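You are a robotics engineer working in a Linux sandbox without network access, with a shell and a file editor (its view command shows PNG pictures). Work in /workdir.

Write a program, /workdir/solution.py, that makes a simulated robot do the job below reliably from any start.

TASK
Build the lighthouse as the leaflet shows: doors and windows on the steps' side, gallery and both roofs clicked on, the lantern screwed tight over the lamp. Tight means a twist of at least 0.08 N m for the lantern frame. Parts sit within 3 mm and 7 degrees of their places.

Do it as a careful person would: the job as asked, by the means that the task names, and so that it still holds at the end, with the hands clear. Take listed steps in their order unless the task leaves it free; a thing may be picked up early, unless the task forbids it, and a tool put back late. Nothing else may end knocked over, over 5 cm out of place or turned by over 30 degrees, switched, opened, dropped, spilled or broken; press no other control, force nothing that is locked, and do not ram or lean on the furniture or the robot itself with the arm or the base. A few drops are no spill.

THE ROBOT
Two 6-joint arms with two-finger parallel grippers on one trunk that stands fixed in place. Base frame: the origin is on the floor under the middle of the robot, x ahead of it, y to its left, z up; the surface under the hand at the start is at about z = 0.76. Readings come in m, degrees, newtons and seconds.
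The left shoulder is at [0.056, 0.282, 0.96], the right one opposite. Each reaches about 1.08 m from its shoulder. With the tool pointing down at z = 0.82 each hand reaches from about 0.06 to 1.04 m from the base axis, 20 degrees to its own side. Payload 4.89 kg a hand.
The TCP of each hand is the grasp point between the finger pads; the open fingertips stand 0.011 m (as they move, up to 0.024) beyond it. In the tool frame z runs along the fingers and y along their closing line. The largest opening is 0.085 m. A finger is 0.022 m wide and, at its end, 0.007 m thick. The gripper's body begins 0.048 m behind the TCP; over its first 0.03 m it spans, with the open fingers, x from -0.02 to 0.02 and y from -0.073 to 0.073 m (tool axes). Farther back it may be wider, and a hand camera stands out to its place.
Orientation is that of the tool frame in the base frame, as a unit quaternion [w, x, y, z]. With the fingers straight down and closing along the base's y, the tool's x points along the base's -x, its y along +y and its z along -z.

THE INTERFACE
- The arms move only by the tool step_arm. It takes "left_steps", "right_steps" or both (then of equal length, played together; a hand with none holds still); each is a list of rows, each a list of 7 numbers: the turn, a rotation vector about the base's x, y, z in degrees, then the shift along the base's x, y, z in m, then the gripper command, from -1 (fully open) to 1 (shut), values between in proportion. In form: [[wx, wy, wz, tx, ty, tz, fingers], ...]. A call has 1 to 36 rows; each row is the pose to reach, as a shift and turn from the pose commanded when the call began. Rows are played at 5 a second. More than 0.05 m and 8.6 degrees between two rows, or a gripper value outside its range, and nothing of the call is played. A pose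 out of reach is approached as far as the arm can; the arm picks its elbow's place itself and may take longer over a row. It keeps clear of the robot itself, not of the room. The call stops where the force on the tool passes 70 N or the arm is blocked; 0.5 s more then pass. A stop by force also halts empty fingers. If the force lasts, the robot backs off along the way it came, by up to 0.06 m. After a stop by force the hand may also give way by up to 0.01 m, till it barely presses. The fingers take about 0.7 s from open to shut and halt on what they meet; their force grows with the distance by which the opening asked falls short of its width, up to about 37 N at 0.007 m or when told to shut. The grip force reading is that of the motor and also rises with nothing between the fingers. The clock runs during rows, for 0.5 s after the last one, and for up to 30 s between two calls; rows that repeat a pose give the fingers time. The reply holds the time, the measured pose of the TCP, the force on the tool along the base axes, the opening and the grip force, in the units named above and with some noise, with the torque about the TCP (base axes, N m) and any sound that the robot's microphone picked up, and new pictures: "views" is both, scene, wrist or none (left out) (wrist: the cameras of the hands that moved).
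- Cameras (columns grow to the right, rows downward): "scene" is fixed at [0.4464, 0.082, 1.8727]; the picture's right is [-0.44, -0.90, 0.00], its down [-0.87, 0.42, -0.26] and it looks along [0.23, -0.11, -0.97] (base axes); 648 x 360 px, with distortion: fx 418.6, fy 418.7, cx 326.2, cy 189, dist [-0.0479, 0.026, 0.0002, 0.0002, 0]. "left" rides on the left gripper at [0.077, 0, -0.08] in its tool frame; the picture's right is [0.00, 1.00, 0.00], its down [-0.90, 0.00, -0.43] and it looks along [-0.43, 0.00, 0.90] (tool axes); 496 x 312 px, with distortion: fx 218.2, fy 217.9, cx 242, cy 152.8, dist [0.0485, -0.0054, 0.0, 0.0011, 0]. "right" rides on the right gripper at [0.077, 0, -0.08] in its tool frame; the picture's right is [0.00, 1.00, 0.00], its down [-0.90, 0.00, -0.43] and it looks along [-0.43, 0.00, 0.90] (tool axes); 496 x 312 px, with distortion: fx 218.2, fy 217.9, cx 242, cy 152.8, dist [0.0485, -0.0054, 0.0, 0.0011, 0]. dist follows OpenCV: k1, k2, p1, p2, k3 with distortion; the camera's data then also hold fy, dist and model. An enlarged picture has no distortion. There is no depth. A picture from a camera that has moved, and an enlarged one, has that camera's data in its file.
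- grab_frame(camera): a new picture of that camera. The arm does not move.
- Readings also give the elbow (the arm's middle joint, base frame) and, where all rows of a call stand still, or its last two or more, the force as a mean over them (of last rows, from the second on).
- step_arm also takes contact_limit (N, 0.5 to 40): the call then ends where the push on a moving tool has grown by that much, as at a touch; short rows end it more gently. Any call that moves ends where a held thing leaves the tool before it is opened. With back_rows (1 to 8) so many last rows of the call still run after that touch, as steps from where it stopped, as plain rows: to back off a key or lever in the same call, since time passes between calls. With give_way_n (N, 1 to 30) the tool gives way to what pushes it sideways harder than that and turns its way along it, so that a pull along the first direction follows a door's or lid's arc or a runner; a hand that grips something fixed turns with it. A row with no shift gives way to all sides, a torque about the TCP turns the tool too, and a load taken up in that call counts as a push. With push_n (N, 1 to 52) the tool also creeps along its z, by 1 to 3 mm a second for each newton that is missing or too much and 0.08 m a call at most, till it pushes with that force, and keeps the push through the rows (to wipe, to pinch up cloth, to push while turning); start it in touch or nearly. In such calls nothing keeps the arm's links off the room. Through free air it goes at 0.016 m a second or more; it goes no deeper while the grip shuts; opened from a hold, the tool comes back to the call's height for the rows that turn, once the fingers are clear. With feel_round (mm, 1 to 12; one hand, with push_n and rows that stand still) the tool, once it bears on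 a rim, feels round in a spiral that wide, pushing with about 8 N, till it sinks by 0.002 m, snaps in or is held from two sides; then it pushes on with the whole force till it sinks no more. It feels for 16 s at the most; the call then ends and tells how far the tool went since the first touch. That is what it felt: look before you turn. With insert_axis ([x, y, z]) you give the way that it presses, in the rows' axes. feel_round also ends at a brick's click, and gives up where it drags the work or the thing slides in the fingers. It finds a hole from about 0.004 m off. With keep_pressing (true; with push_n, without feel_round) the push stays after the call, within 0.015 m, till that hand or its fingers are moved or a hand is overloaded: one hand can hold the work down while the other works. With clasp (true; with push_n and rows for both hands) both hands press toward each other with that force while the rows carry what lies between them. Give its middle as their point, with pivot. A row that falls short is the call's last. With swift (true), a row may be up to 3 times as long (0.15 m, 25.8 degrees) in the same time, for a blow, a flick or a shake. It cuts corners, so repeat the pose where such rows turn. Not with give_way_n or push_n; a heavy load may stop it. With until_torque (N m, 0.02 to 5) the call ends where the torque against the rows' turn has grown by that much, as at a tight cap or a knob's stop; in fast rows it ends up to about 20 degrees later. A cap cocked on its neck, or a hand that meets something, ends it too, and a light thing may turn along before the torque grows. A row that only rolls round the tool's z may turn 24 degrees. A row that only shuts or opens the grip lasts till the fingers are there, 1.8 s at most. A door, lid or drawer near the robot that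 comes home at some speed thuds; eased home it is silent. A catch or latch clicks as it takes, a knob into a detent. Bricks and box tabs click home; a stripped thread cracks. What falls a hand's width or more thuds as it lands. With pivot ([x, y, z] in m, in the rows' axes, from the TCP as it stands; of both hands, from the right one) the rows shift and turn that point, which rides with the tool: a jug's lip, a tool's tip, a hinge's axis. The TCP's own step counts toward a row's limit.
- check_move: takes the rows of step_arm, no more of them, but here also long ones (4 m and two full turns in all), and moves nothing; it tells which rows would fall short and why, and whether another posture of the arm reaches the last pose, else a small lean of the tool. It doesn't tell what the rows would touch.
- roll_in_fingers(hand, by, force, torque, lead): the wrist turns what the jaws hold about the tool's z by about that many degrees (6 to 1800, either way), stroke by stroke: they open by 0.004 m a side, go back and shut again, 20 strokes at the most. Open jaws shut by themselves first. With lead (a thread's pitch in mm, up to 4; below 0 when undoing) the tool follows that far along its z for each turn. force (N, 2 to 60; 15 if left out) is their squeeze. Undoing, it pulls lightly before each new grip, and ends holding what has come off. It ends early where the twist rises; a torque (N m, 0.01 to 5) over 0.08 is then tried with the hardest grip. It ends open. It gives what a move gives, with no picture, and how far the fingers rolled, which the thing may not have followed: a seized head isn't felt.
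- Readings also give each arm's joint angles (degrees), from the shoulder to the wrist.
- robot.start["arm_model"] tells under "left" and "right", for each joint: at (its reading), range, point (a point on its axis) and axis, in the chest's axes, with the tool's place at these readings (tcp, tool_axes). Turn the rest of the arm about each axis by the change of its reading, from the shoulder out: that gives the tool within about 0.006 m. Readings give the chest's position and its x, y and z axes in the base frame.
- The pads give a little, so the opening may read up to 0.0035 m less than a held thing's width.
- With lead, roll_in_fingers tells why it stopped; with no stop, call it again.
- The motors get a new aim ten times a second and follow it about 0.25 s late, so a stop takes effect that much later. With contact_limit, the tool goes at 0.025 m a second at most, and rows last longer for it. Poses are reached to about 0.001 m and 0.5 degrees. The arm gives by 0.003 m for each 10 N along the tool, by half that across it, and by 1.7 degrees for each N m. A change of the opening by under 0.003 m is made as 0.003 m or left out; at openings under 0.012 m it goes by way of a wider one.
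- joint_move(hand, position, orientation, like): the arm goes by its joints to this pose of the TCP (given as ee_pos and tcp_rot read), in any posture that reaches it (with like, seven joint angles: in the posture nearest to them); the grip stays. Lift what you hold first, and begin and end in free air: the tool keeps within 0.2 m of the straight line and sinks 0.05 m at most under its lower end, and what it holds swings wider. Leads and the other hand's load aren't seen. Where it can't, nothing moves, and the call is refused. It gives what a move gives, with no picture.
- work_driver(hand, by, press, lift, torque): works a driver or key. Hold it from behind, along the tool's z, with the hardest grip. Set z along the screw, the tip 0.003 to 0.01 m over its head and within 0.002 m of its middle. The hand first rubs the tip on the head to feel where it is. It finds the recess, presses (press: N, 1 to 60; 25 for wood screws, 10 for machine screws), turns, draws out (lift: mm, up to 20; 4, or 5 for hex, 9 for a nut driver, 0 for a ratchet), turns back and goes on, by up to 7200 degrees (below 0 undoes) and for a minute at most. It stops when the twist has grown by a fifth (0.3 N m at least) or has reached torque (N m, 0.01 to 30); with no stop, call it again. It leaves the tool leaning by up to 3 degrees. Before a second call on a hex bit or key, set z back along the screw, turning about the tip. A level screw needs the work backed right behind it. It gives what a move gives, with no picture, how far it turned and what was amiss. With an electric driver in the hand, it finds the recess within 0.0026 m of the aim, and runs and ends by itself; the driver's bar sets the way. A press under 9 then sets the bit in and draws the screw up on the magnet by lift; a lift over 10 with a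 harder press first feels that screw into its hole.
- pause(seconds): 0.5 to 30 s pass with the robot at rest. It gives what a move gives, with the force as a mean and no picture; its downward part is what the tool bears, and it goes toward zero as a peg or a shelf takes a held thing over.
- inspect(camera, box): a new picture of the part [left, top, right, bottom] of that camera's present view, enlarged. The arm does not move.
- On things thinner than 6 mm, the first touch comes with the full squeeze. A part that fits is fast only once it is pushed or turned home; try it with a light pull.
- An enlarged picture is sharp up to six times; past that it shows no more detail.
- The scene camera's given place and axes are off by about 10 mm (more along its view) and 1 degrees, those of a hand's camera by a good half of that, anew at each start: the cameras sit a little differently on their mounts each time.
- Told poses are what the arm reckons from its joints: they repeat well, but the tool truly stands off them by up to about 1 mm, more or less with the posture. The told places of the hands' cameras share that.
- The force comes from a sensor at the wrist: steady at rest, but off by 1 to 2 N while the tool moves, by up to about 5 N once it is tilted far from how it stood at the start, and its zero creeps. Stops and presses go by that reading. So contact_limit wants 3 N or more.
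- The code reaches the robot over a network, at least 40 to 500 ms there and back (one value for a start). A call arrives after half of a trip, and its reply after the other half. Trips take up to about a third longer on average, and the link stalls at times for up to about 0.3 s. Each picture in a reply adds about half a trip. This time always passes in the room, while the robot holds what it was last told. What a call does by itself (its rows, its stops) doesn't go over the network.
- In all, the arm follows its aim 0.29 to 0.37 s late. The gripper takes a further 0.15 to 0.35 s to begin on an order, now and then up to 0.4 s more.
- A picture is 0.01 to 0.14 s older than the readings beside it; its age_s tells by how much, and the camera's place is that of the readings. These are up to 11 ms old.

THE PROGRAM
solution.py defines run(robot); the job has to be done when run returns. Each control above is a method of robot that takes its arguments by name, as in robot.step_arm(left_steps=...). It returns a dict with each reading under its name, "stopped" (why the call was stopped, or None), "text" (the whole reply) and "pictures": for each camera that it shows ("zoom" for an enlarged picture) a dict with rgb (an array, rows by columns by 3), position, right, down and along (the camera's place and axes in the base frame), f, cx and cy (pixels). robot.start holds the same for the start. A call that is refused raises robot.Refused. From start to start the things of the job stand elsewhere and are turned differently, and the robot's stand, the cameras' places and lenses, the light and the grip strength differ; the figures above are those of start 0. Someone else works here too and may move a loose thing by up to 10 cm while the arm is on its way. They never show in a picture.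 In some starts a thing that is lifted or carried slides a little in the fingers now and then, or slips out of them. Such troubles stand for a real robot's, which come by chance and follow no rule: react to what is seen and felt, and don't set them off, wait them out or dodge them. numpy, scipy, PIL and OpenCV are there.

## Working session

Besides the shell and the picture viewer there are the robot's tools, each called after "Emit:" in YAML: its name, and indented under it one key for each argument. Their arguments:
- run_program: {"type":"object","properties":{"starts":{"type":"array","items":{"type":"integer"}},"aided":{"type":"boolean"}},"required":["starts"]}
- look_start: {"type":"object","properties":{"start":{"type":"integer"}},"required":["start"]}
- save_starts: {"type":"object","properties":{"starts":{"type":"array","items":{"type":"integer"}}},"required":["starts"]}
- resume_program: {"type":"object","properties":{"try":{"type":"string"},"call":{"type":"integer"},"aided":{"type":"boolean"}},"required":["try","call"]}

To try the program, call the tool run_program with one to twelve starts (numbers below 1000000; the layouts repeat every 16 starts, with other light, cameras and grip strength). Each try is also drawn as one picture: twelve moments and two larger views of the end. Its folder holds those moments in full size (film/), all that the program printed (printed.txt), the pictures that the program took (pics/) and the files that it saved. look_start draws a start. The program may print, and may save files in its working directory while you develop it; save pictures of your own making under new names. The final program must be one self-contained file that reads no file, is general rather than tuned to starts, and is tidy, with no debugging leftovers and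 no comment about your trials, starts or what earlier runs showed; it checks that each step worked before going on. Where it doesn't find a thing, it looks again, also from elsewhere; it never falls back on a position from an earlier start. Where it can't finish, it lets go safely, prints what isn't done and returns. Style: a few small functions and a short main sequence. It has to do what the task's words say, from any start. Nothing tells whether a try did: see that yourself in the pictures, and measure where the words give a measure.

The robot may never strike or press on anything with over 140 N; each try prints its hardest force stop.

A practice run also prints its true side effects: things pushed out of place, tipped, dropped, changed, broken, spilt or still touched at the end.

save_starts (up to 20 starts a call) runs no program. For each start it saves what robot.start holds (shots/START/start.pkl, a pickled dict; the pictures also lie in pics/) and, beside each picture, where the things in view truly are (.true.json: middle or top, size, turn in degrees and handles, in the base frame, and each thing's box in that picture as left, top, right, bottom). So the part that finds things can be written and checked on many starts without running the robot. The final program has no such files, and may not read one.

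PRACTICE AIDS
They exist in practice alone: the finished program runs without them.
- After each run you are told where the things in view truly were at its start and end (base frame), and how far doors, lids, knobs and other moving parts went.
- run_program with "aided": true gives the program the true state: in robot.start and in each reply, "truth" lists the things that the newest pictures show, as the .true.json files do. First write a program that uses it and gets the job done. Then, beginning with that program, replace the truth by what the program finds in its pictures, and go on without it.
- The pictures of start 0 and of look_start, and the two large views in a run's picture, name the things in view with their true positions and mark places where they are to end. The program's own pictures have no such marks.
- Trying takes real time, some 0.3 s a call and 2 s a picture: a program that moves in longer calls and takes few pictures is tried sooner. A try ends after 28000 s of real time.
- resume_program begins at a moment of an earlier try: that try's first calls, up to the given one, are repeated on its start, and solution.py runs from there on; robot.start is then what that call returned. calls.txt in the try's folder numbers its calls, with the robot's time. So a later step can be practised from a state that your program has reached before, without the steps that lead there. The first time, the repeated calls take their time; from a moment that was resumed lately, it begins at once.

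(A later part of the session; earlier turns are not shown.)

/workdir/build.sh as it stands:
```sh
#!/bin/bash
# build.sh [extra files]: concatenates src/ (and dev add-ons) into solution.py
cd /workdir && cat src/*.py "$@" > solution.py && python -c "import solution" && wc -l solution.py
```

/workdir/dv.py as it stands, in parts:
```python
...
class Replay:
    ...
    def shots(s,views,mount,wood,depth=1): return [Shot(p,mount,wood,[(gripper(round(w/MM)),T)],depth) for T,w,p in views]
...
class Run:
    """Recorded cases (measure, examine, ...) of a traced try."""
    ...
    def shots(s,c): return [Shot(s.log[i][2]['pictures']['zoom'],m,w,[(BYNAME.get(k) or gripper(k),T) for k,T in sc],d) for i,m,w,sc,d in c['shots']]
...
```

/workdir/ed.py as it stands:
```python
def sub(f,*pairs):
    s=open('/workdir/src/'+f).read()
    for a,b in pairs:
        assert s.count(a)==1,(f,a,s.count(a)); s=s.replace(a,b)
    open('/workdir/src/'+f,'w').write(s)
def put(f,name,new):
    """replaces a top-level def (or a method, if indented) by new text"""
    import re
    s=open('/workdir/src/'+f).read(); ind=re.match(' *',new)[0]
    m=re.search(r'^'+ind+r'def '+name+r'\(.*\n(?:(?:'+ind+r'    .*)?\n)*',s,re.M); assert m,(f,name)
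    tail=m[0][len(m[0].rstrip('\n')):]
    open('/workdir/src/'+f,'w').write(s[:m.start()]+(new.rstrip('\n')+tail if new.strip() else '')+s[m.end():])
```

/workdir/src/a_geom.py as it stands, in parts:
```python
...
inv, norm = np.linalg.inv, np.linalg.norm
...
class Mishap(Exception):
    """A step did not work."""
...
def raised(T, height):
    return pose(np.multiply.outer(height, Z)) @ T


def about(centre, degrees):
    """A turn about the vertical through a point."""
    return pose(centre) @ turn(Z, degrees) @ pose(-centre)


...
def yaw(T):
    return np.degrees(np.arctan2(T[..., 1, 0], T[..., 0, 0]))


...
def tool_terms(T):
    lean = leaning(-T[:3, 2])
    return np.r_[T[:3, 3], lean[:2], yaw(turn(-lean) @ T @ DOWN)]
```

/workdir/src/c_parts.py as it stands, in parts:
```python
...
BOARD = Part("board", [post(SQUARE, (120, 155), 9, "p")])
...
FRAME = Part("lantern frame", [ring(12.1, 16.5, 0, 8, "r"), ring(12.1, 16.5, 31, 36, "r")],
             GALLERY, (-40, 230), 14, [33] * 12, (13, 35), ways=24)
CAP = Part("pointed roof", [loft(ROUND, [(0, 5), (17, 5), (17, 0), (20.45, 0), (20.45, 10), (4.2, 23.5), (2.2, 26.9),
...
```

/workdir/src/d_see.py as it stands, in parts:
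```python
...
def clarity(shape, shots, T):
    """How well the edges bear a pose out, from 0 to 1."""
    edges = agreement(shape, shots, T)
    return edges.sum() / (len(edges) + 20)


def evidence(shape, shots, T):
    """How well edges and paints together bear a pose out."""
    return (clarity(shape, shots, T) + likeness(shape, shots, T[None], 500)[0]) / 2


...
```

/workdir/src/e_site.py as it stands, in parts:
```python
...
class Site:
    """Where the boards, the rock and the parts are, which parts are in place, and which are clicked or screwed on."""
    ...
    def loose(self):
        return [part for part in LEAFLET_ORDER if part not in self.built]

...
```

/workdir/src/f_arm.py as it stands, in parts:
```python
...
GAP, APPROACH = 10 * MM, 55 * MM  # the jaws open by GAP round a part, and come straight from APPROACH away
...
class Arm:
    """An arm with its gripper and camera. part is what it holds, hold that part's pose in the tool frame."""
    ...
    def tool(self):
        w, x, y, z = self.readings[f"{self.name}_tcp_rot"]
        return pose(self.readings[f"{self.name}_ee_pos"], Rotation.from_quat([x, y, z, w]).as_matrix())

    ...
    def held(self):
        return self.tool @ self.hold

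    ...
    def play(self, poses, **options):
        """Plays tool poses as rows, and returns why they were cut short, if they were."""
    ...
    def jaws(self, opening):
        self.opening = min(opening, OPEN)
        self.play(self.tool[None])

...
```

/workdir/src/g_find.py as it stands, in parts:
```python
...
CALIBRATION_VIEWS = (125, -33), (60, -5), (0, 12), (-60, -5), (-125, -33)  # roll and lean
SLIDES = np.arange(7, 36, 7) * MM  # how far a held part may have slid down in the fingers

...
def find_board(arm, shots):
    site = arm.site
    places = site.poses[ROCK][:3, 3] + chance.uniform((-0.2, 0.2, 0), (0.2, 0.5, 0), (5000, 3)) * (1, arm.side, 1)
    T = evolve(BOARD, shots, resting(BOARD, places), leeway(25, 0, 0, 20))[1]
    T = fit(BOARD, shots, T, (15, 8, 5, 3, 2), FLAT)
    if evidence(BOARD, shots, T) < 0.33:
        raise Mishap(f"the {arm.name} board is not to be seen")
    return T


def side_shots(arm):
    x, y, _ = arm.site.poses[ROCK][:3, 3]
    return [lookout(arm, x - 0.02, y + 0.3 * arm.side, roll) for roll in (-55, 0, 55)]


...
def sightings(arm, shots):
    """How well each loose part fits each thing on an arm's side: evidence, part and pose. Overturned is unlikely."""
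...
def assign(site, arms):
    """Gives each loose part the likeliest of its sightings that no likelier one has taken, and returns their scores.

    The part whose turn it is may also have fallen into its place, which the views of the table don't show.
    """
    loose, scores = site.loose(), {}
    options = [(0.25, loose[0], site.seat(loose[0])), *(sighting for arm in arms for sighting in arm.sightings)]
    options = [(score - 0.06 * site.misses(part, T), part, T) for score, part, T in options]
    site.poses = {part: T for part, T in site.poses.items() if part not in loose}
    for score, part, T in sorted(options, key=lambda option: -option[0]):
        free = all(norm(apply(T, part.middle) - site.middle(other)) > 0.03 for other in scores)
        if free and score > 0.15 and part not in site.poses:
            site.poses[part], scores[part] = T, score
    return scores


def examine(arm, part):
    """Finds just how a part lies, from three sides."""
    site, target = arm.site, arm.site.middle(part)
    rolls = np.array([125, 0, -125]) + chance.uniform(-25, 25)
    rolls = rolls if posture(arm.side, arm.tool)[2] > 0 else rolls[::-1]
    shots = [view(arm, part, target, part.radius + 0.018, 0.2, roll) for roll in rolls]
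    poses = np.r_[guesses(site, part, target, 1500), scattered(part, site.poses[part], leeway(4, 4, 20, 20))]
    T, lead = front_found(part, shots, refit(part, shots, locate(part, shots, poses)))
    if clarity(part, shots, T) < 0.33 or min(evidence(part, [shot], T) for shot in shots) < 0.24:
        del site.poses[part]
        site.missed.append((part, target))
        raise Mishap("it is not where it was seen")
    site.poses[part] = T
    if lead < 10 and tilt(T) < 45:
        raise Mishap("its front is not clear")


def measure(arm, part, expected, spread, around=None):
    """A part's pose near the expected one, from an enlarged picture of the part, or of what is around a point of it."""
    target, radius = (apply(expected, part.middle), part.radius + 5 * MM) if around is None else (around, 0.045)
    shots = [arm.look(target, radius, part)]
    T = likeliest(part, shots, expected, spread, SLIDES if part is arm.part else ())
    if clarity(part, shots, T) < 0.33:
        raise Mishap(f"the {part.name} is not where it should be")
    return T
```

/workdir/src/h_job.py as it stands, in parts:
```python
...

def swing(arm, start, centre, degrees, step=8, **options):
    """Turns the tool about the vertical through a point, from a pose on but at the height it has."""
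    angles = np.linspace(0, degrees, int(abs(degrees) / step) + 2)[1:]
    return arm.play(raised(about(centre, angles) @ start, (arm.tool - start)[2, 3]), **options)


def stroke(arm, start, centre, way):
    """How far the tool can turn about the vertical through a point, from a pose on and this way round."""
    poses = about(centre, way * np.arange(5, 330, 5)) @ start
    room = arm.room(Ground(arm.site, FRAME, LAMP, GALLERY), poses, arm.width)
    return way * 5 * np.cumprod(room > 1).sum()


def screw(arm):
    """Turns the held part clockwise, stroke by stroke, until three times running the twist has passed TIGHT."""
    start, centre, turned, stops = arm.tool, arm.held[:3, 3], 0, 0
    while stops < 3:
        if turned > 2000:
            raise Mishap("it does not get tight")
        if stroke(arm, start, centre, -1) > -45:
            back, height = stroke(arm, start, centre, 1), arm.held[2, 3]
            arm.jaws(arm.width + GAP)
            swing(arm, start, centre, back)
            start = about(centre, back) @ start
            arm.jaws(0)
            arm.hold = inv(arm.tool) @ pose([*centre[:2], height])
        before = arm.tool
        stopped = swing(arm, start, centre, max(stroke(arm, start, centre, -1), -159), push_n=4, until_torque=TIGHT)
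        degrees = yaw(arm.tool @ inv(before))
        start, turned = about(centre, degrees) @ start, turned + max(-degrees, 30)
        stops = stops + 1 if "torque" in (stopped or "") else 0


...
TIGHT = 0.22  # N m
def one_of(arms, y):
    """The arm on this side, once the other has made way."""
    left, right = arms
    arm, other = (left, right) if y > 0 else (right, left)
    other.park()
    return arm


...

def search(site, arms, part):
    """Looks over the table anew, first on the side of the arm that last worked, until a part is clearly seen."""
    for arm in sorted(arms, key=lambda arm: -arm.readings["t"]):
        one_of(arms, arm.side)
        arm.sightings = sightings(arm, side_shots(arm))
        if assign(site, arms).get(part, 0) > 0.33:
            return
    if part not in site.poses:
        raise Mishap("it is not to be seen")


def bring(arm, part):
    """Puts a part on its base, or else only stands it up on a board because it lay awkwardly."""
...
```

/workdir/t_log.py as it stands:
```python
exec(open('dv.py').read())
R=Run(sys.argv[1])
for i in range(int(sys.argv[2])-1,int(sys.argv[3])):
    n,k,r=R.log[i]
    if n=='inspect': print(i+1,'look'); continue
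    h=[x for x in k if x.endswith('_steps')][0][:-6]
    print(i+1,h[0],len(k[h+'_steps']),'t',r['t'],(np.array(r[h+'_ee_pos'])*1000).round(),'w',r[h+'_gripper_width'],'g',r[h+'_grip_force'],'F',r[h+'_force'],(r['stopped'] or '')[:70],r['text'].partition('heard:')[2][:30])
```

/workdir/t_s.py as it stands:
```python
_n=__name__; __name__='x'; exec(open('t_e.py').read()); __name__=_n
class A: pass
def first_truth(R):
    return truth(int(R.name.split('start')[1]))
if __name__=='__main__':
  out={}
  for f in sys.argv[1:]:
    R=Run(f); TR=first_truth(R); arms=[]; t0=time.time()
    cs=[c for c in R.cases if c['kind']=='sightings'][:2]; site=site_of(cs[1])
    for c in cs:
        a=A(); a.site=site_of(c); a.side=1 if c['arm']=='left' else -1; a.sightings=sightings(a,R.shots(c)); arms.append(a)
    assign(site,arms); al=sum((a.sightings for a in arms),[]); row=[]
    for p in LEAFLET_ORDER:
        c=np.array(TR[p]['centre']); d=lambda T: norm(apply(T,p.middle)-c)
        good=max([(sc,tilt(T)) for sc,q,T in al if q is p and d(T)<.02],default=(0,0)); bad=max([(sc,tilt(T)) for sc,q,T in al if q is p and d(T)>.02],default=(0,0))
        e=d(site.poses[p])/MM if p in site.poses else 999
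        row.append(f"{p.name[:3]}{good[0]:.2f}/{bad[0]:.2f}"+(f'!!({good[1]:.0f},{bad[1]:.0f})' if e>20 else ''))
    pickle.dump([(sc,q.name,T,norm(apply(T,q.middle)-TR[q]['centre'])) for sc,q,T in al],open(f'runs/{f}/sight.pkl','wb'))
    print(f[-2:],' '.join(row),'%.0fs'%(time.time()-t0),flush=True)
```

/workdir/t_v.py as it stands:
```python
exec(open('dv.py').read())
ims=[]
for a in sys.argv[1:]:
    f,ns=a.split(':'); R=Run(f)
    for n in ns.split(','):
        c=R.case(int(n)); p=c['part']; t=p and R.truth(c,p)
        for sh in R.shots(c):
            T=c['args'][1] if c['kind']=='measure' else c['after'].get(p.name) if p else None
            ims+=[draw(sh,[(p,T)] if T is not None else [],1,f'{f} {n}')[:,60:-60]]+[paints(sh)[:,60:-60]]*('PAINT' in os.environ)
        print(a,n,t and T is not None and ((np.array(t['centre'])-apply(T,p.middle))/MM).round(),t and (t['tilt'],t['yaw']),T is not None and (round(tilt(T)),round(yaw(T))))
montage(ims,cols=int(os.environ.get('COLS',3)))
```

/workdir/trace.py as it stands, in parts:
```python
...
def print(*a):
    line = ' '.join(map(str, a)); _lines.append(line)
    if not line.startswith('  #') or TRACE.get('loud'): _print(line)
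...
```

```bash
cd /workdir
for s in 35 39 43 44; do echo == $s; grep -B4 "frame: it slipped" runs/015_start$s/trace.txt | cut -c1-190; done
```

```text
== 35
  #311 swing 315 z 992.9 M [-0.01, -0.09, 0.0] F [-0.5, 0.3, 0.2] 
  #313 swing -159 z 992.2 M [0.11, -0.03, 0.04] F [-1.7, 0.0, 4.3] 
  #314 swing -159 z 991.5 M [0.0, -0.03, 0.04] F [-0.8, 0.0, 3.6] 
  #318 swing 320 z 990.2 M [0.05, -0.13, 0.01] F [-1.0, -0.2, -0.3] 
The lantern frame: it slipped out of the fingers.
== 39
  #320 swing -70 z 995.0 M [0.23, 0.04, 0.1] F [-1.1, -1.4, 2.5] 
  #322 swing 70 z 993.0 M [0.09, -0.02, 0.01] F [-0.3, -0.1, -0.9] 
  #324 swing -70 z 994.8 M [0.09, -0.22, 0.11] F [-0.2, -2.1, 3.8] 
  #326 swing 70 z 992.5 M [0.2, -0.1, -0.01] F [0.0, -1.3, 2.3] 
The lantern frame: it slipped out of the fingers.
--
  #411 swing -70 z 995.3 M [0.21, -0.15, 0.09] F [-0.8, -1.9, 4.0] 
  #413 swing 70 z 994.1 M [0.14, -0.04, 0.01] F [0.6, -0.9, 2.7] 
  #415 swing -70 z 995.5 M [0.23, -0.12, 0.09] F [-0.6, -1.9, 5.0] 
  #417 swing 70 z 994.0 M [0.11, -0.07, 0.01] F [0.1, -0.7, 2.1] 
The lantern frame: it slipped out of the fingers.
--
  #451 swing -75 z 992.3 M [0.1, 0.03, 0.06] F [-0.3, -0.7, 4.2] 
  #453 swing 75 z 990.4 M [0.15, -0.05, -0.01] F [-0.3, -0.4, 0.0] 
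  #455 swing -70 z 992.2 M [-0.07, -0.04, 0.09] F [0.3, -2.1, 3.4] 
  #457 swing 70 z 990.6 M [0.04, -0.07, 0.0] F [0.0, 0.0, 2.1] 
The lantern frame: it slipped out of the fingers.
--
  #496 swing 70 z 990.9 M [0.1, -0.16, -0.05] F [0.0, -1.0, 4.2] 
  #498 swing -70 z 992.4 M [0.22, -0.04, 0.14] F [-0.6, -1.5, 4.6] 
  #500 swing 70 z 990.9 M [0.12, -0.12, -0.04] F [-0.3, -0.8, 2.0] 
  #502 swing FAILED it slipped out of the fingers []
The lantern frame: it slipped out of the fingers.
== 43
  #285 swing 315 z 989.2 M [0.11, -0.1, 0.0] F [-0.7, -0.7, -0.8] 
  #287 swing -159 z 990.9 M [-0.07, -0.12, 0.04] F [-0.4, -1.1, 4.4] 
  #288 swing -159 z 990.3 M [0.12, 0.04, 0.09] F [-1.3, -0.9, 3.1] 
  #292 swing 320 z 989.0 M [0.22, -0.12, -0.03] F [-0.8, -0.5, 5.5] 
The lantern frame: it slipped out of the fingers.
== 44
  #291 swing 320 z 989.7 M [-0.25, 0.05, -0.01] F [0.2, 1.6, -0.4] 
  #293 swing -159 z 991.9 M [-0.14, 0.13, 0.0] F [-0.5, 0.7, 4.4] 
  #294 swing -159 z 991.2 M [-0.18, 0.09, 0.02] F [-0.2, 1.3, 3.6] 
  #297 swing 315 z 991.0 M [-0.04, -0.14, 0.01] F [-0.4, 0.8, 5.9] 
The lantern frame: it slipped out of the fingers.
```

```bash
cd /workdir && export OMP_NUM_THREADS=1; python t_log.py 015_start35 303 322; echo; python t_log.py 015_start39 318 329;  echo; python t_log.py 015_start39 499 503; python t_v.py 015_start35:$(grep -h "measure lanter" runs/015_start35/trace.txt | sed -n 2p | sed 's/ *#\([0-9]*\).*/\1/') 015_start39:$(grep -h "measure lanter" runs/015_start39/trace.txt | sed -n 3,5p | sed 's/ *#\([0-9]*\).*/\1/' | paste -sd,)
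```

```text
303 r 20 t 812.8 [ 780.  -31. 1027.] w 0.0415 g 0.0 F [-0.5, -0.5, 0.7]  
304 r 20 t 817.5 [ 779.  -31. 1026.] w 0.0415 g 0.0 F [-0.8, -0.5, -0.2]  
305 r 1 t 818.5 [ 778.  -30. 1028.] w 0.0415 g 0.1 F [-0.8, -0.2, 0.2]  
306 r 1 t 820.0 [ 779.  -30. 1028.] w 0.032 g 39.6 F [-1.0, -0.6, -0.4]  
307 r 20 t 824.8 [ 780.  -31. 1027.] w 0.032 g 39.0 F [-1.8, -0.2, 3.4]  
308 r 20 t 829.7 [ 778.  -31. 1026.] w 0.032 g 38.7 F [-0.6, 0.0, 4.9]  
309 r 1 t 831.6 [ 778.  -31. 1026.] w 0.042 g 0.0 F [-0.7, -0.1, -0.4]  
310 r 20 t 836.3 [ 781.  -32. 1024.] w 0.042 g 0.1 F [-1.5, -1.0, -0.3]  
311 r 20 t 841.1 [ 778.  -31. 1026.] w 0.042 g 0.0 F [-0.5, 0.3, 0.2]  
312 r 1 t 843.1 [ 778.  -31. 1026.] w 0.0328 g 38.6 F [-0.7, 0.0, 0.6]  
313 r 20 t 847.9 [ 780.  -31. 1026.] w 0.0328 g 38.5 F [-1.7, 0.0, 4.3]  
314 r 20 t 852.8 [ 778.  -31. 1025.] w 0.0328 g 38.9 F [-0.8, 0.0, 3.6]  
315 r 1 t 854.3 [ 779.  -32. 1023.] w 0.0428 g 0.0 F [-1.0, -0.4, 0.2]  
316 r 20 t 859.3 [ 780.  -31. 1025.] w 0.0428 g 1.0 F [-1.4, -0.6, 5.1]  
317 r 20 t 864.0 [ 779.  -30. 1020.] w 0.0432 g 0.4 F [-0.4, -1.0, 1.3]  
318 r 1 t 865.0 [ 778.  -31. 1024.] w 0.0428 g 0.0 F [-1.0, -0.2, -0.3]  
319 r 1 t 866.5 [ 778.  -31. 1024.] w 0.0 g 30.2 F [-0.9, -0.3, -0.3]  
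320 r 1 t 867.9 [ 778.  -32. 1024.] w 0.01 g 0.1 F [-1.0, -0.2, -0.5]  
321 r 6 t 869.9 [ 779.  -30. 1078.] w 0.01 g 0.0 F [-0.9, -1.1, -0.8]  
322 r 20 t 874.7 [ 737. -174. 1063.] w 0.0853 g 0.1 F [-0.7, -0.3, -0.1]  

318 r 9 t 851.1 [ 824.  -19. 1028.] w 0.0427 g 0.0 F [-0.7, -0.3, -0.3]  
319 r 1 t 853.1 [ 824.  -19. 1028.] w 0.0329 g 29.7 F [-0.4, 0.4, 0.1]  
320 r 9 t 855.8 [ 811.  -14. 1027.] w 0.0329 g 29.6 F [-1.1, -1.4, 2.5]  
321 r 1 t 857.7 [ 811.  -14. 1027.] w 0.0427 g 0.1 F [0.2, -0.9, -0.8]  
322 r 9 t 860.2 [ 824.  -19. 1025.] w 0.0427 g 0.0 F [-0.3, -0.1, -0.9]  
323 r 1 t 861.5 [ 825.  -19. 1027.] w 0.0318 g 30.3 F [0.1, -0.1, 2.1]  
324 r 9 t 864.9 [ 812.  -14. 1027.] w 0.0318 g 30.1 F [-0.2, -2.1, 3.8]  
325 r 1 t 866.8 [ 811.  -14. 1027.] w 0.042 g 0.1 F [0.2, -0.8, -0.5]  
326 r 9 t 869.4 [ 823.  -19. 1024.] w 0.0423 g 0.6 F [0.0, -1.3, 2.3]  
327 r 1 t 871.1 [ 823.  -19. 1026.] w 0.0 g 19.8 F [0.2, -0.8, 4.5]  
328 r 1 t 873.2 [ 823.  -20. 1027.] w 0.0101 g 0.0 F [0.7, -0.5, 0.3]  
329 r 6 t 875.2 [ 830.  -41. 1074.] w 0.0101 g 0.0 F [0.2, 0.6, -1.1]  

499 r 1 t 1338.9 [ 812.  -15. 1028.] w 0.0374 g 0.1 F [-0.2, -0.7, 0.1]  
500 r 9 t 1341.5 [ 824.  -18. 1026.] w 0.0374 g 0.8 F [-0.3, -0.8, 2.0]  
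501 r 1 t 1342.8 [ 824.  -18. 1027.] w 0.028 g 30.1 F [-0.7, -1.4, 4.2]  
502 r 9 t 1345.4 [ 817.  -18. 1028.] w 0.0 g 23.8 F [-1.1, -0.2, -0.8] stopped in row 6 (right hand): the held thing left the tool; the comma 
503 r 1 t 1346.7 [ 817.  -17. 1028.] w 0.0101 g 0.0 F [-0.8, -0.3, -0.3]  
015_start35:284 284 [-0.  1. -1.] (0, -103.0) (0, 174)
015_start39:270,283,287 270 [ 0.  1. -0.] (0, 56.0) (0, 34)
015_start39:270,283,287 283 [-1. -0. -1.] (0, 56.0) (0, 171)
015_start39:270,283,287 287 [-0.  1. -1.] (0, 56.0) (0, 171)
```

View /workdir/v/a.png

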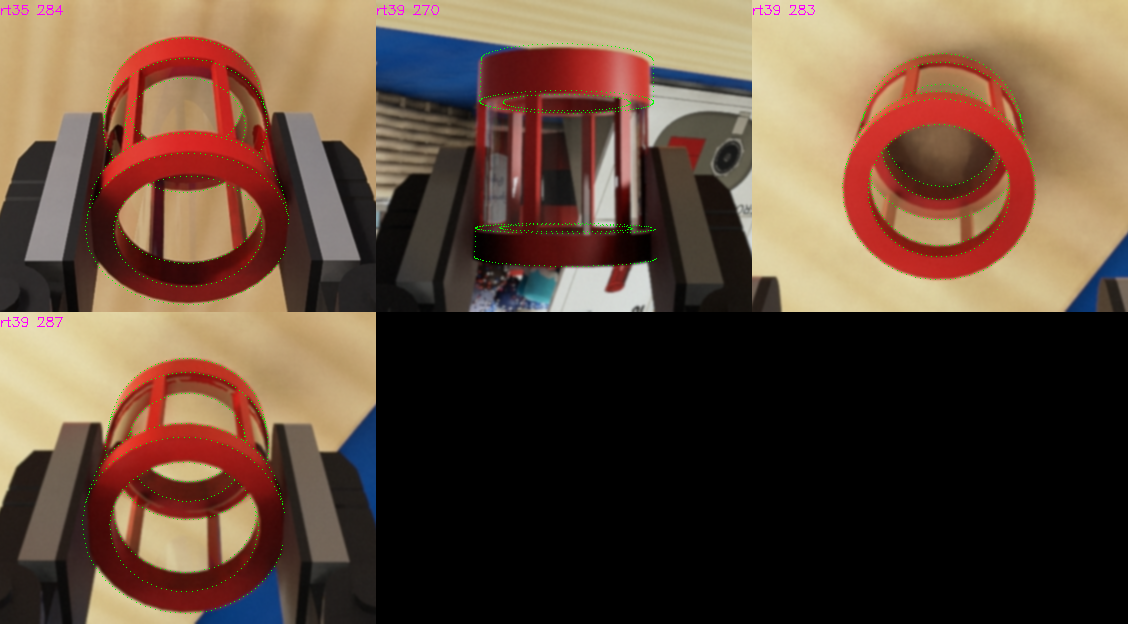

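```bash
cd /workdir && export OMP_NUM_THREADS=1; for s in 35 43 44; do echo == $s; grep -A14 "frame: it slipped" runs/015_start$s/trace.txt | cut -c1-140; done; cat > t3.py <<'E'
exec(open('dv.py').read())
for a in sys.argv[1:]:
    f,lo,hi=a.split(':'); R=Run(f); last=None
    for i in range(int(lo),int(hi)):
        for t in R.log[i][2].get('truth') or []:
            if t['name']=='lantern frame' and (t['centre'],t['tilt'],t['yaw'])!=last: last=t['centre'],t['tilt'],t['yaw']; print(f,i+1,last)
E
python t3.py 015_start35:295:380 015_start39:300:520
```

```text
== 35
The lantern frame: it slipped out of the fingers.
  #328 assign lanter:0.32[77 -9]/16 pointe:0.51[ 80 -33]/9
  #335 assign lanter:0.32[77 -9]/16 pointe:0.51[ 80 -33]/9
  #344 examine FAILED it is not where it was seen [ 0.41  0.33  0.3   0.25  0.   -0.2 ]
The lantern frame: it is not where it was seen.
  #350 assign pointe:0.47[ 80 -33]/20
  #357 assign pointe:0.47[ 80 -33]/20
  #365 examine lantern frame [777.3 -32.7 991. ] yaw 109.1 tilt 0.2 lead/ev [0.72 0.55 0.48 0.56]
  #368 measure lanter d [0.02 0.24 0.14] [0.   0.   0.24] 0.78
  #370 grasp w 32.5 [   0.     -0.   -145.81] off [ 0.32  0.05 -0.07]
  #374 swing 325 z 991.0 M [0.03, -0.05, 0.03] F [-0.4, -0.1, 1.0] 
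  #376 swing -159 z 991.1 M [0.1, -0.13, 0.03] F [-0.6, -0.7, 1.7] stopped in row 9 (right hand): the torque grew by the amount asked; the c
  #377 swing -159 z 991.0 M [0.06, -0.01, 0.13] F [0.1, -0.3, 0.9] stopped in row 3 (right hand): the torque grew by the amount asked; the c
  #378 swing -159 z 991.0 M [0.03, -0.15, 0.12] F [-0.8, 0.0, 0.3] stopped in row 3 (right hand): the torque grew by the amount asked; the c
  #381 measure lanter d [0.37 0.69 0.96] [ 0.06 -0.26 -0.11] 0.81
== 43
The lantern frame: it slipped out of the fingers.
  #302 assign pointe:0.52[ 70 -21]/14
  #309 assign lanter:0.27[75  7]/58 pointe:0.52[ 70 -21]/14
  #316 examine FAILED it is not where it was seen [ 0.09  0.03  0.11 -0.02   inf  0.09]
The lantern frame: it is not where it was seen.
  #322 assign pointe:0.52[ 70 -21]/14
  #329 assign pointe:0.52[ 70 -21]/12
  #336 examine lantern frame [679.9 100.4 989.9] yaw -150.4 tilt 0.1 lead/ev [0.78 0.61 0.55 0.56]
  #340 measure lanter d [0.11 0.23 0.13] [-0.   -0.    0.06] 0.80
  #342 grasp w 32.8 [   0.17   -0.3  -120.51] off [-0.68  0.29  0.79]
  #343 swing -60 z 990.0 M [-0.12, 0.01, 0.01] F [-0.1, 0.5, 0.4] stopped in row 6 (left hand): the torque grew by the amount asked; the com
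  #346 swing 305 z 989.9 M [-0.11, 0.08, -0.03] F [0.5, 0.7, -0.8] 
  #348 swing -159 z 989.9 M [-0.1, 0.08, 0.02] F [0.7, 0.4, 0.0] stopped in row 3 (left hand): the torque grew by the amount asked; the comm
  #349 swing -159 z 989.5 M [-0.05, 0.04, 0.07] F [0.5, 0.3, 0.8] stopped in row 3 (left hand): the torque grew by the amount asked; the com
  #352 measure lanter d [ 1.24 -0.99 -0.2 ] [ 0.14 -0.07 -0.62] 0.83
== 44
The lantern frame: it slipped out of the fingers.
  #307 assign lanter:0.51[ 65 -20]/0 pointe:0.54[ 73 -31]/15
  #315 examine FAILED it is not where it was seen [ 0.02 -0.    0.03 -0.     inf  0.03]
The lantern frame: it is not where it was seen.
  #321 assign lanter:0.26[77  1]/60 pointe:0.51[ 73 -31]/15
  #328 assign lanter:0.26[77  1]/60 pointe:0.51[ 73 -31]/15
  #334 examine FAILED it is not where it was seen [0.11 0.18 0.13 0.15  inf 0.12]
The lantern frame: it is not where it was seen.
  #340 assign lanter:0.29[76  9]/24 pointe:0.51[ 73 -31]/15
  #347 assign lanter:0.29[76  9]/24 pointe:0.50[ 73 -31]/14
  #355 examine FAILED it is not where it was seen [ 0.53  0.25  0.57  0.26  0.   -0.2 ]
The lantern frame: it is not where it was seen.
  #362 assign lanter:0.31[79  0]/27 pointe:0.50[ 73 -31]/14
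  #369 assign lanter:0.31[78  2]/13 pointe:0.49[ 73 -31]/14
  #376 examine FAILED it is not where it was seen [0.18 0.11 0.24 0.14  inf 0.29]
015_start35 296 ([0.779, -0.031, 1.012], 0, -180.0)
015_start35 299 ([0.779, -0.03, 1.012], 0, -180.0)
015_start35 300 ([0.779, -0.032, 1.012], 0, 22.0)
015_start35 301 ([0.779, -0.031, 1.011], 0, -137.0)
015_start35 307 ([0.78, -0.03, 1.01], 0, 64.0)
015_start35 308 ([0.778, -0.031, 1.01], 0, -95.0)
015_start35 309 ([0.779, -0.03, 1.01], 0, -95.0)
015_start35 312 ([0.778, -0.031, 1.01], 0, -95.0)
015_start35 313 ([0.78, -0.031, 1.009], 0, 106.0)
015_start35 314 ([0.778, -0.031, 1.008], 0, -53.0)
015_start35 316 ([0.802, -0.032, 1.01], 7, -32.0)
015_start35 317 ([0.775, 0.024, 1.008], 18, -39.0)
015_start35 318 ([0.773, 0.027, 1.008], 17, -42.0)
015_start35 319 ([0.774, 0.002, 1.01], 11, -44.0)
015_start35 320 ([0.774, 0.008, 1.01], 14, -44.0)
015_start35 321 ([0.777, -0.032, 1.008], 0, -47.0)
015_start35 370 ([0.777, -0.033, 1.008], 0, -47.0)
015_start35 371 ([0.777, -0.032, 1.008], 0, -47.0)
015_start35 375 ([0.776, -0.033, 1.008], 0, -47.0)
015_start35 376 ([0.777, -0.031, 1.008], 0, -105.0)
015_start35 377 ([0.777, -0.031, 1.008], 0, -113.0)
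015_start35 378 ([0.777, -0.031, 1.008], 0, -118.0)
015_start35 379 ([0.777, -0.031, 1.008], 0, -116.0)
015_start39 301 ([0.82, -0.009, 1.013], 0, 76.0)
015_start39 312 ([0.82, -0.008, 1.012], 0, 21.0)
015_start39 315 ([0.82, -0.008, 1.013], 0, 21.0)
015_start39 316 ([0.82, -0.007, 1.012], 0, -49.0)
015_start39 317 ([0.82, -0.008, 1.012], 0, -49.0)
015_start39 320 ([0.821, -0.006, 1.012], 0, -119.0)
015_start39 321 ([0.82, -0.007, 1.012], 0, -119.0)
015_start39 323 ([0.82, -0.006, 1.012], 1, -113.0)
015_start39 324 ([0.823, -0.006, 1.012], 1, 178.0)
015_start39 325 ([0.821, -0.008, 1.012], 0, 179.0)
015_start39 326 ([0.822, 0.008, 1.013], 6, -163.0)
015_start39 327 ([0.807, 0.016, 1.013], 8, 170.0)
015_start39 328 ([0.801, 0.014, 1.013], 8, 170.0)
015_start39 329 ([0.821, -0.009, 1.012], 0, 167.0)
015_start39 386 ([0.822, -0.009, 1.012], 0, 167.0)
015_start39 387 ([0.822, -0.008, 1.011], 0, 117.0)
015_start39 391 ([0.822, -0.008, 1.011], 0, 47.0)
015_start39 392 ([0.821, -0.007, 1.011], 0, 47.0)
015_start39 394 ([0.822, -0.007, 1.011], 1, 48.0)
015_start39 395 ([0.822, -0.008, 1.011], 1, -22.0)
015_start39 396 ([0.821, -0.008, 1.011], 0, -21.0)
015_start39 397 ([0.826, -0.033, 1.012], 7, -12.0)
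015_start39 398 ([0.829, -0.032, 1.012], 7, -14.0)
015_start39 399 ([0.802, -0.025, 1.012], 8, -85.0)
015_start39 400 ([0.821, -0.008, 1.011], 0, -79.0)
015_start39 403 ([0.822, -0.007, 1.01], 1, -149.0)
015_start39 404 ([0.821, -0.008, 1.01], 0, -149.0)
015_start39 405 ([0.826, -0.031, 1.012], 7, -135.0)
015_start39 406 ([0.828, -0.031, 1.011], 7, -133.0)
015_start39 407 ([0.801, -0.024, 1.011], 8, 163.0)
015_start39 408 ([0.821, -0.009, 1.01], 1, 168.0)
015_start39 409 ([0.821, -0.008, 1.01], 0, 168.0)
015_start39 410 ([0.822, -0.008, 1.01], 0, 168.0)
015_start39 411 ([0.822, -0.007, 1.01], 1, 99.0)
015_start39 412 ([0.821, -0.008, 1.01], 0, 100.0)
015_start39 413 ([0.824, 0.005, 1.011], 4, 109.0)
015_start39 414 ([0.817, 0.007, 1.011], 4, 123.0)
015_start39 415 ([0.836, 0.002, 1.011], 5, 56.0)
015_start39 416 ([0.821, -0.008, 1.01], 0, 60.0)
015_start39 417 ([0.821, 0.006, 1.011], 4, 75.0)
015_start39 418 ([0.816, 0.018, 1.011], 8, 74.0)
015_start39 419 ([0.81, 0.017, 1.011], 8, 74.0)
015_start39 420 ([0.821, -0.009, 1.01], 0, 70.0)
015_start39 447 ([0.821, -0.009, 1.009], 0, 20.0)
015_start39 448 ([0.821, -0.008, 1.01], 0, 20.0)
015_start39 450 ([0.821, -0.008, 1.01], 0, 21.0)
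015_start39 451 ([0.821, -0.008, 1.009], 0, -55.0)
015_start39 453 ([0.824, -0.006, 1.01], 3, -52.0)
015_start39 454 ([0.821, -0.007, 1.009], 1, -51.0)
015_start39 455 ([0.821, -0.008, 1.009], 0, -120.0)
015_start39 456 ([0.824, -0.012, 1.009], 2, -119.0)
015_start39 457 ([0.823, 0.006, 1.01], 4, -96.0)
015_start39 458 ([0.812, 0.016, 1.01], 7, -125.0)
015_start39 459 ([0.818, 0.018, 1.011], 7, -126.0)
015_start39 460 ([0.82, -0.009, 1.009], 0, -128.0)
015_start39 486 ([0.821, -0.009, 1.009], 0, -128.0)
015_start39 490 ([0.821, -0.008, 1.008], 0, 162.0)
015_start39 491 ([0.821, -0.008, 1.009], 0, 162.0)
015_start39 493 ([0.821, -0.007, 1.009], 1, 166.0)
015_start39 494 ([0.823, -0.008, 1.009], 1, 96.0)
015_start39 495 ([0.821, -0.008, 1.008], 0, 98.0)
015_start39 496 ([0.823, 0.007, 1.009], 4, 108.0)
015_start39 497 ([0.816, 0.008, 1.009], 5, 120.0)
015_start39 498 ([0.835, 0.002, 1.009], 5, 55.0)
015_start39 499 ([0.821, -0.008, 1.008], 0, 59.0)
015_start39 500 ([0.821, 0.006, 1.009], 4, 73.0)
015_start39 501 ([0.817, 0.007, 1.009], 5, 80.0)
015_start39 502 ([0.831, 0.016, 1.01], 8, 61.0)
015_start39 503 ([0.835, 0.014, 1.01], 8, 63.0)
015_start39 504 ([0.821, -0.009, 1.008], 0, 65.0)
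```

```bash
cd /workdir && export OMP_NUM_THREADS=1; for s in 33 35 39 42 45 46; do echo == $s; grep -B2 -A2 "^The [^l].*\(not where\|not clear\)" runs/015_start$s/trace.txt | cut -c1-250 | grep -v "^The\|^--\|measure\|press"; done; grep -h "assign" runs/015_start4[56]/trace.txt | cut -c1-260; for s in 33 34 35 37 38 39 40 42 43 44 45 46; do echo -n "$s: "; grep -h twists runs/015_start$s/trace.txt | sed 's/.*twists//' | tr '\n' ' '; echo; done
```

```text
== 33
  #40 assign plinth:0.43[67 37]/4 wide d:0.40[63 14]/2 middle:0.37[56 23]/1 narrow:0.38[49 32]/92 galler:0.28[ 53 -14]/43 cottag:0.44[79  4]/67 cottag:0.66[ 51 -41]/2 lamp:0.45[ 68 -20]/6 lanter:0.50[ 60 -35]/1 pointe:0.45[ 64 -45]/18
  #48 examine FAILED it is not where it was seen [ 0.15  0.23  0.15  0.21 29.44  0.17]
  #55 assign plinth:0.43[67 37]/2 wide d:0.40[63 14]/3 middle:0.39[56 23]/1 narrow:0.38[49 32]/94 galler:0.26[ 53 -14]/5 cottag:0.43[ 63 -21]/7 cottag:0.66[ 51 -41]/2 lamp:0.45[ 68 -20]/6 lanter:0.50[ 60 -35]/1 pointe:0.45[ 64 -45]/18
  #63 examine cottage [ 630.4 -209.5  770.3] yaw -79.9 tilt 0.0 lead/ev [0.67 0.53 0.48 0.56]
== 35
  #121 examine FAILED it is not where it was seen [ 0.03  0.03  0.02  0.04 23.62  0.03]
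  #127 assign wide d:0.44[63  7]/4 middle:0.46[76 19]/0 narrow:0.32[74 44]/90 galler:0.39[ 59 -29]/3 lamp:0.41[ 60 -48]/1 lanter:0.55[ 69 -25]/1 pointe:0.44[ 80 -33]/23
  #133 examine wide drum [630.2  68.4 759.7] yaw -170.2 tilt 0.1 lead/ev [0.62 0.51 0.55 0.54]
== 39
  #98 examine FAILED it is not where it was seen [0.25 0.21 0.25 0.21 0.44 0.25]
  #105 assign plinth:0.50[74 40]/3 wide d:0.46[78 16]/0 middle:0.39[69 18]/1 narrow:0.43[76 27]/1 galler:0.30[ 81 -22]/10 lamp:0.39[ 78 -31]/4 lanter:0.33[ 84 -53]/89 pointe:0.34[ 66 -28]/85
  #111 examine plinth [741.8 403.5 768.1] yaw 94.5 tilt 0.0 lead/ev [0.61 0.55 0.51 0.52]
== 42
  #124 examine FAILED it is not where it was seen [ 0.06  0.11  0.06  0.08 65.01  0.08]
  #130 assign wide d:0.46[54 29]/1 middle:0.36[51 51]/3 narrow:0.40[58 37]/1 galler:0.32[50 -1]/2 lamp:0.37[ 51 -10]/4 lanter:0.45[63 -4]/2 pointe:0.43[ 59 -32]/30
  #136 examine wide drum [541.4 292.1 768.4] yaw -6.0 tilt 0.4 lead/ev [0.52 0.49 0.55 0.48]
== 45
  #99 examine FAILED its front is not clear [0.8  0.57 0.64 0.53 0.63 0.54]
  #105 examine plinth [573.2 439.8 768.5] yaw -1.1 tilt 0.2 lead/ev [0.69 0.51 0.55 0.58]
  #203 examine FAILED it is not where it was seen [0.11 0.21 0.09 0.19  inf 0.11]
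  #209 assign galler:0.28[ 69 -17]/41 lamp:0.29[ 80 -28]/109 lanter:0.46[ 72 -25]/1 pointe:0.37[ 74 -19]/56
  #216 assign galler:0.28[ 69 -17]/41 lamp:0.29[ 80 -28]/109 lanter:0.46[ 72 -25]/1 pointe:0.37[ 74 -19]/56
== 46
  #198 examine FAILED it is not where it was seen [0.16 0.14 0.15 0.15  inf 0.17]
  #204 assign galler:0.33[ 78 -25]/27 lamp:0.54[ 59 -48]/91 lanter:0.56[ 62 -23]/1 pointe:0.51[ 64 -39]/27
  #210 examine gallery [ 766.6 -244.7  769.1] yaw -155.9 tilt 0.5 lead/ev [0.58 0.32 0.46 0.5 ]
  #40 assign plinth:0.42[57 44]/4 wide d:0.42[65 17]/1 middle:0.40[56 37]/1 narrow:0.41[67 31]/1 cottag:0.49[ 70 -44]/177 cottag:0.63[ 55 -37]/1 galler:0.19[ 77 -16]/40 lamp:0.34[ 80 -28]/31 lanter:0.45[ 72 -25]/0 pointe:0.31[ 66 -20]/62
  #209 assign galler:0.28[ 69 -17]/41 lamp:0.29[ 80 -28]/109 lanter:0.46[ 72 -25]/1 pointe:0.37[ 74 -19]/56
  #216 assign galler:0.28[ 69 -17]/41 lamp:0.29[ 80 -28]/109 lanter:0.46[ 72 -25]/1 pointe:0.37[ 74 -19]/56
  #40 assign plinth:0.35[75 41]/4 wide d:0.39[60 29]/2 middle:0.32[62 37]/3 narrow:0.37[60 21]/2 cottag:0.46[ 73 -37]/13 cottag:0.72[ 69 -49]/2 galler:0.34[ 76 -30]/24 lamp:0.54[ 59 -48]/90 lanter:0.57[ 62 -23]/1 pointe:0.53[ 64 -39]/22
  #204 assign galler:0.33[ 78 -25]/27 lamp:0.54[ 59 -48]/91 lanter:0.56[ 62 -23]/1 pointe:0.51[ 64 -39]/27
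33:  [ -6.87  -9.87 -14.32]  [ 0.81  0.57 -2.71] 
34:  [ -6.71 -10.47 -14.92]  [ 1.61  1.64 -1.48] 
35:  [ -7.4  -11.04 -15.39]  [0.02 0.23 0.68] 
37:  [ -7.04 -11.1  -15.09]  [2.04 2.52 0.43] 
38:  [ -6.76 -10.51 -14.45]  [ 0.55  0.86 -2.63] 
39:  [ -7.34 -11.24 -13.98]  [ 1.15  1.95 -1.9 ] 
40:  [ -7.23 -11.2  -14.7 ]  [ 1.27  2.1  -1.33] 
42:  [ -6.83 -10.65 -15.52]  [ 2.28  3.42 -1.07] 
43:  [ -6.73 -10.38 -14.82]  [ 1.31  1.41 -1.69] 
44:  [ -6.46 -10.45 -14.12]  [ 1.28  1.56 -1.21] 
45:  [ -6.67 -10.32 -13.71]  [ 0.43  0.46 -2.3 ] 
46:  [ -7.05 -11.09 -15.96]  [2.66 3.27 0.8 ] 
```

```bash
cd /workdir && export OMP_NUM_THREADS=1 && python - <<'E'
from ed import *
sub('c_parts.py',("[33] * 12, (13, 35), ways=24","[33] * 12, (21, 35), ways=24"))
put('h_job.py','swing','''def swing(arm, start, centre, degrees, step=8, **options):
    """Turns the tool from a pose on about the vertical through a point."""
    angles = np.linspace(0, degrees, int(abs(degrees) / step) + 2)[1:]
    return arm.play(about(centre, angles) @ start, **options)
''')
put('h_job.py','screw','''def screw(arm):
    """Turns the held part clockwise, stroke by stroke, until three times running the twist has passed TIGHT."""
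    start, centre, turned, stops = arm.tool, arm.held[:3, 3], 0, 0
    while stops < 3:
        if turned > 2000:
            raise Mishap("it does not get tight")
        if stroke(arm, start, centre, -1) > -45:
            back = stroke(arm, start, centre, 1)
            arm.jaws(arm.width + GAP)
            swing(arm, start, centre, back)
            start = about(centre, back) @ start
            arm.jaws(0)
        before = arm.tool
        stopped = swing(arm, start, centre, max(stroke(arm, start, centre, -1), -159), push_n=4, until_torque=TIGHT)
        degrees = yaw(arm.tool @ inv(before))
        start = raised(about(centre, degrees) @ start, (arm.tool - start)[2, 3])
        turned, stops = turned + max(-degrees, 30), stops + 1 if "torque" in (stopped or "") else 0
''')
put('h_job.py','search','''def search(site, arms, part):
    """Looks over the table anew, first on the side of the arm that last worked, until a part is clearly seen."""
    for arm in arms:
        arm.sightings = [sighting for sighting in arm.sightings if sighting[1] is not part]
    for arm in sorted(arms, key=lambda arm: -arm.readings["t"]):
        one_of(arms, arm.side)
        arm.sightings = sightings(arm, side_shots(arm))
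        if assign(site, arms).get(part, 0) > CLEAR:
            return
    if part not in site.poses:
        raise Mishap("it is not to be seen")
''')
sub('g_find.py',("options = [(0.25, loose[0]","options = [(CLEAR, loose[0]"),("if evidence(BOARD, shots, T) < 0.33","if evidence(BOARD, shots, T) < CLEAR"),
 ("if clarity(part, shots, T) < 0.33 or","if clarity(part, shots, T) < CLEAR or"),("    if clarity(part, shots, T) < 0.33:\n","    if clarity(part, shots, T) < CLEAR:\n"),
 ("SLIDES = np","CLEAR = 0.33  # the clarity or evidence from which a fit is believed\nSLIDES = np"))
E
grep -h "swing\|grasp\|lanter" runs/015_start39/trace.txt | sed -n 12,40p | cut -c1-130; grep -h "find_board\|calibrate" runs/015_start*/trace.txt | cut -c1-150 | sed 's/.*mount//' | head -0; python - <<'E'
exec(open('/workdir/dv.py').read())
o=[]
for f in sorted(glob.glob('runs/01[45]_*')):
    R=Run(f[5:])
    for c in R.cases:
        if c['kind']=='find_board': o.append(round(evidence(BOARD,R.shots(c),c['result']),2) if c['result'] is not None else -1)
print(sorted(map(float,o)))
E
grep -h "calibrate" runs/01[45]_start*/trace.txt | sed 's/.*\[//' | tr '\n' ' '
```

```text
  #263 measure lanter d [-0.24 -0.36  0.05] [0.   0.   0.22] 0.69
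  #265 grasp w 32.9 [ 36.66  -4.53 -97.18] off [-0.33  0.13 -0.35]
  #267 measure lanter d [0.28 0.27 0.21] [ 0.02 -0.    0.03] 0.64
  #270 measure lanter d [1.35 0.24 0.45] [ 0.11 -0.08 -0.02] 0.63
  #280 examine lantern frame [ 743.8 -469.7  770.2] yaw 171.0 tilt 0.1 lead/ev [0.75 0.65 0.63 0.62]
  #283 measure lanter d [-0.05  0.05 -0.06] [0.   0.   0.13] 0.79
  #285 grasp w 32.9 [   4.75   -6.42 -143.89] off [-0.63  0.43  0.4 ]
  #287 measure lanter d [-0.05 -0.25 -0.39] [0.04 0.11 0.36] 0.80
  #289 measure lanter d [-0.15 -0.23  0.17] [-0.01  0.07  0.06] 0.79
  #305 examine lantern frame [820.5  -9.  995.9] yaw 123.5 tilt 0.1 lead/ev [0.74 0.54 0.53 0.56]
  #309 measure lanter d [-0.02 -0.39  0.02] [ 0.   -0.   -0.04] 0.83
  #311 grasp w 32.9 [ 24.37   1.51 -86.35] off [ 0.2   0.6  -0.06]
  #312 swing -55 z 995.8 M [0.0, -0.11, 0.03] F [-0.1, -0.8, 3.3] 
  #314 swing 70 z 993.7 M [-0.07, -0.03, 0.03] F [-0.5, 1.3, -1.0] 
  #316 swing -70 z 995.3 M [0.05, -0.07, 0.04] F [-1.0, -1.0, 3.2] 
  #318 swing 70 z 992.9 M [0.1, -0.09, 0.0] F [-0.7, -0.3, -0.3] 
  #320 swing -70 z 995.0 M [0.23, 0.04, 0.1] F [-1.1, -1.4, 2.5] 
  #322 swing 70 z 993.0 M [0.09, -0.02, 0.01] F [-0.3, -0.1, -0.9] 
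  #324 swing -70 z 994.8 M [0.09, -0.22, 0.11] F [-0.2, -2.1, 3.8] 
  #326 swing 70 z 992.5 M [0.2, -0.1, -0.01] F [0.0, -1.3, 2.3] 
The lantern frame: it slipped out of the fingers.
  #335 assign lanter:0.33[80 -7]/71 pointe:0.31[ 66 -27]/96
The lantern frame: it is not where it was seen.
  #347 assign lanter:0.34[80 -6]/71 pointe:0.34[ 66 -27]/97
  #354 assign lanter:0.34[80 -6]/71 pointe:0.34[ 66 -27]/97
The lantern frame: it is not where it was seen.
  #381 examine lantern frame [821.6  -8.6 994.8] yaw -79.4 tilt 0.2 lead/ev [0.74 0.59 0.52 0.56]
  #384 measure lanter d [ 0.02 -0.18  0.02] [ 0.   -0.   -0.02] 0.83
  #386 grasp w 32.5 [ 24.37  -1.76 -94.06] off [-0.35  0.12  0.15]
[0.37, 0.42, 0.42, 0.43, 0.44, 0.44, 0.44, 0.44, 0.45, 0.45, 0.45, 0.47, 0.47, 0.47, 0.47, 0.48, 0.49, 0.49, 0.49, 0.5, 0.5, 0.5, 0.5, 0.51, 0.51, 0.51, 0.52, 0.52, 0.52, 0.53, 0.54, 0.54, 0.55, 0.56, 0.56, 0.57, 0.57, 0.57, 0.57, 0.59, 0.6, 0.61, 0.61, 0.62, 0.62, 0.62, 0.62, 0.66]
0.56 0.37] 0.57 0.4 ] 0.6  0.42] 0.41 0.6 ] 0.33 0.52] 0.6  0.42] 0.59 0.4 ] 0.57 0.39] 0.45 0.64] 0.59 0.42] 0.59 0.41] 0.6  0.41] 0.56 0.37] 0.56 0.38] 0.27 0.44] 0.56 0.39] 0.62 0.44] 0.44 0.64] 0.62 0.45] 0.58 0.42] 0.4  0.59] 0.6  0.42] 0.63 0.45] 0.6  0.42] 0.59 0.43] 0.5  0.33] 0.56 0.38] 0.6  0.43] 0.59 0.4 ] 0.58 0.4 ] 0.6  0.41] 0.42 0.61] 0.33 0.51] 0.33 0.49] 0.61 0.42] 0.54 0.36] 0.55 0.37] 0.4  0.58] 0.46 0.28] 0.56 0.4 ] 0.54 0.36] 0.56 0.4 ] 0.64 0.43] 0.51 0.35] 0.64 0.46] 0.55 0.39] 0.37 0.53] 0.41 0.6 ] 
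```

```bash
cd /workdir && grep -h "swing" runs/015_start34/trace.txt | cut -c1-150; sed -n '1,3p;296,300p' runs/015_start34/calls.txt | cut -c1-150
```

```text
  #266 swing -140 z 995.3 M [0.02, -0.06, 0.0] F [0.5, 0.4, 3.7] 
  #270 swing 325 z 993.2 M [0.04, -0.09, -0.02] F [-0.4, -0.1, -0.4] 
  #272 swing -159 z 994.8 M [-0.09, -0.2, 0.01] F [0.4, -0.6, 5.5] 
  #273 swing -159 z 993.9 M [0.0, -0.03, 0.0] F [-0.6, -0.3, 4.4] 
  #277 swing 320 z 993.8 M [0.05, -0.03, -0.01] F [0.0, -0.3, 0.1] 
  #279 swing -159 z 993.2 M [0.12, -0.07, 0.01] F [0.7, 0.0, 3.3] 
  #280 swing -159 z 992.3 M [-0.08, -0.04, 0.01] F [-0.4, -0.6, 4.0] 
  #284 swing 320 z 992.7 M [-0.04, -0.1, -0.02] F [-0.5, 0.3, 0.1] 
  #286 swing -159 z 991.8 M [-0.05, -0.08, 0.01] F [-0.6, 0.8, 4.7] 
  #287 swing -159 z 991.0 M [0.12, 0.0, 0.07] F [0.2, 0.2, 3.9] 
  #290 swing 315 z 991.0 M [0.03, -0.03, -0.01] F [0.0, -0.2, -0.1] 
  #292 swing -159 z 991.1 M [-0.05, 0.01, 0.05] F [0.5, 0.6, 0.6] stopped in row 3 (right hand): the torque grew by the amount asked; the commanded po
  #293 swing -159 z 991.0 M [0.02, -0.03, -0.01] F [0.3, -0.1, 0.7] stopped in row 3 (right hand): the torque grew by the amount asked; the commanded 
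  #294 swing -159 z 990.9 M [0.05, -0.08, 0.05] F [0.4, -0.2, 0.9] stopped in row 4 (right hand): the torque grew by the amount asked; the commanded p
  #309 swing 24 z 970.3 M [-0.03, -0.06, -0.03] F [-0.2, 0.1, 0.2] 
  #310 swing -11 z 970.3 M [-0.02, -0.11, 0.0] F [-0.4, 0.3, 0.2] 
1 2.8 s step_arm
2 5.2 s step_arm
3 5.3 s inspect
296 762.4 s step_arm
297 762.5 s inspect
298 768.9 s step_arm
299 770.0 s step_arm
300 770.1 s inspect
```

```bash
cd /workdir && cat > x_tight.py <<'E'

def run(robot):
    site = Site(); start = dict(robot.start)
    class R: 
        Refused = robot.Refused; step_arm = staticmethod(robot.step_arm)
    R.start = start; start["pictures"] = {"right": dict(position=[0,0,0], right=[1,0,0], down=[0,1,0], along=[0,0,1])}
    arm = Arm(R, site, "right", -1)
    def say(tag, stop=None):
        T = {t["name"]: t for t in arm.readings.get("truth") or []}
        print(tag, "az %.0f" % tool_terms(arm.tool)[5], "Mz", arm.readings["right_moment"][2], [(k[:4], T[k]["yaw"]) for k in ("lantern frame", "gallery", "narrow tower drum") if k in T], (stop or "")[:60])
    arm.jaws(0.043); centre = arm.tool[:3, 3]
    swing(arm, raised(arm.tool, 0.008), centre, -250); arm.jaws(0); say("gripped")
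    for step, degrees in ((0.7, 12), (0.7, 12), (0.7, 12), (0.7, 12)):
        say("slow", swing(arm, arm.tool, centre, degrees, step))
    for limit in (0.08, 0.1, 0.12, 0.15, 0.2, 0.25):
        say(limit, swing(arm, arm.tool, centre, 30, 3, until_torque=limit))
E
./build.sh x_tight.py
```

```text
1352 solution.py
```

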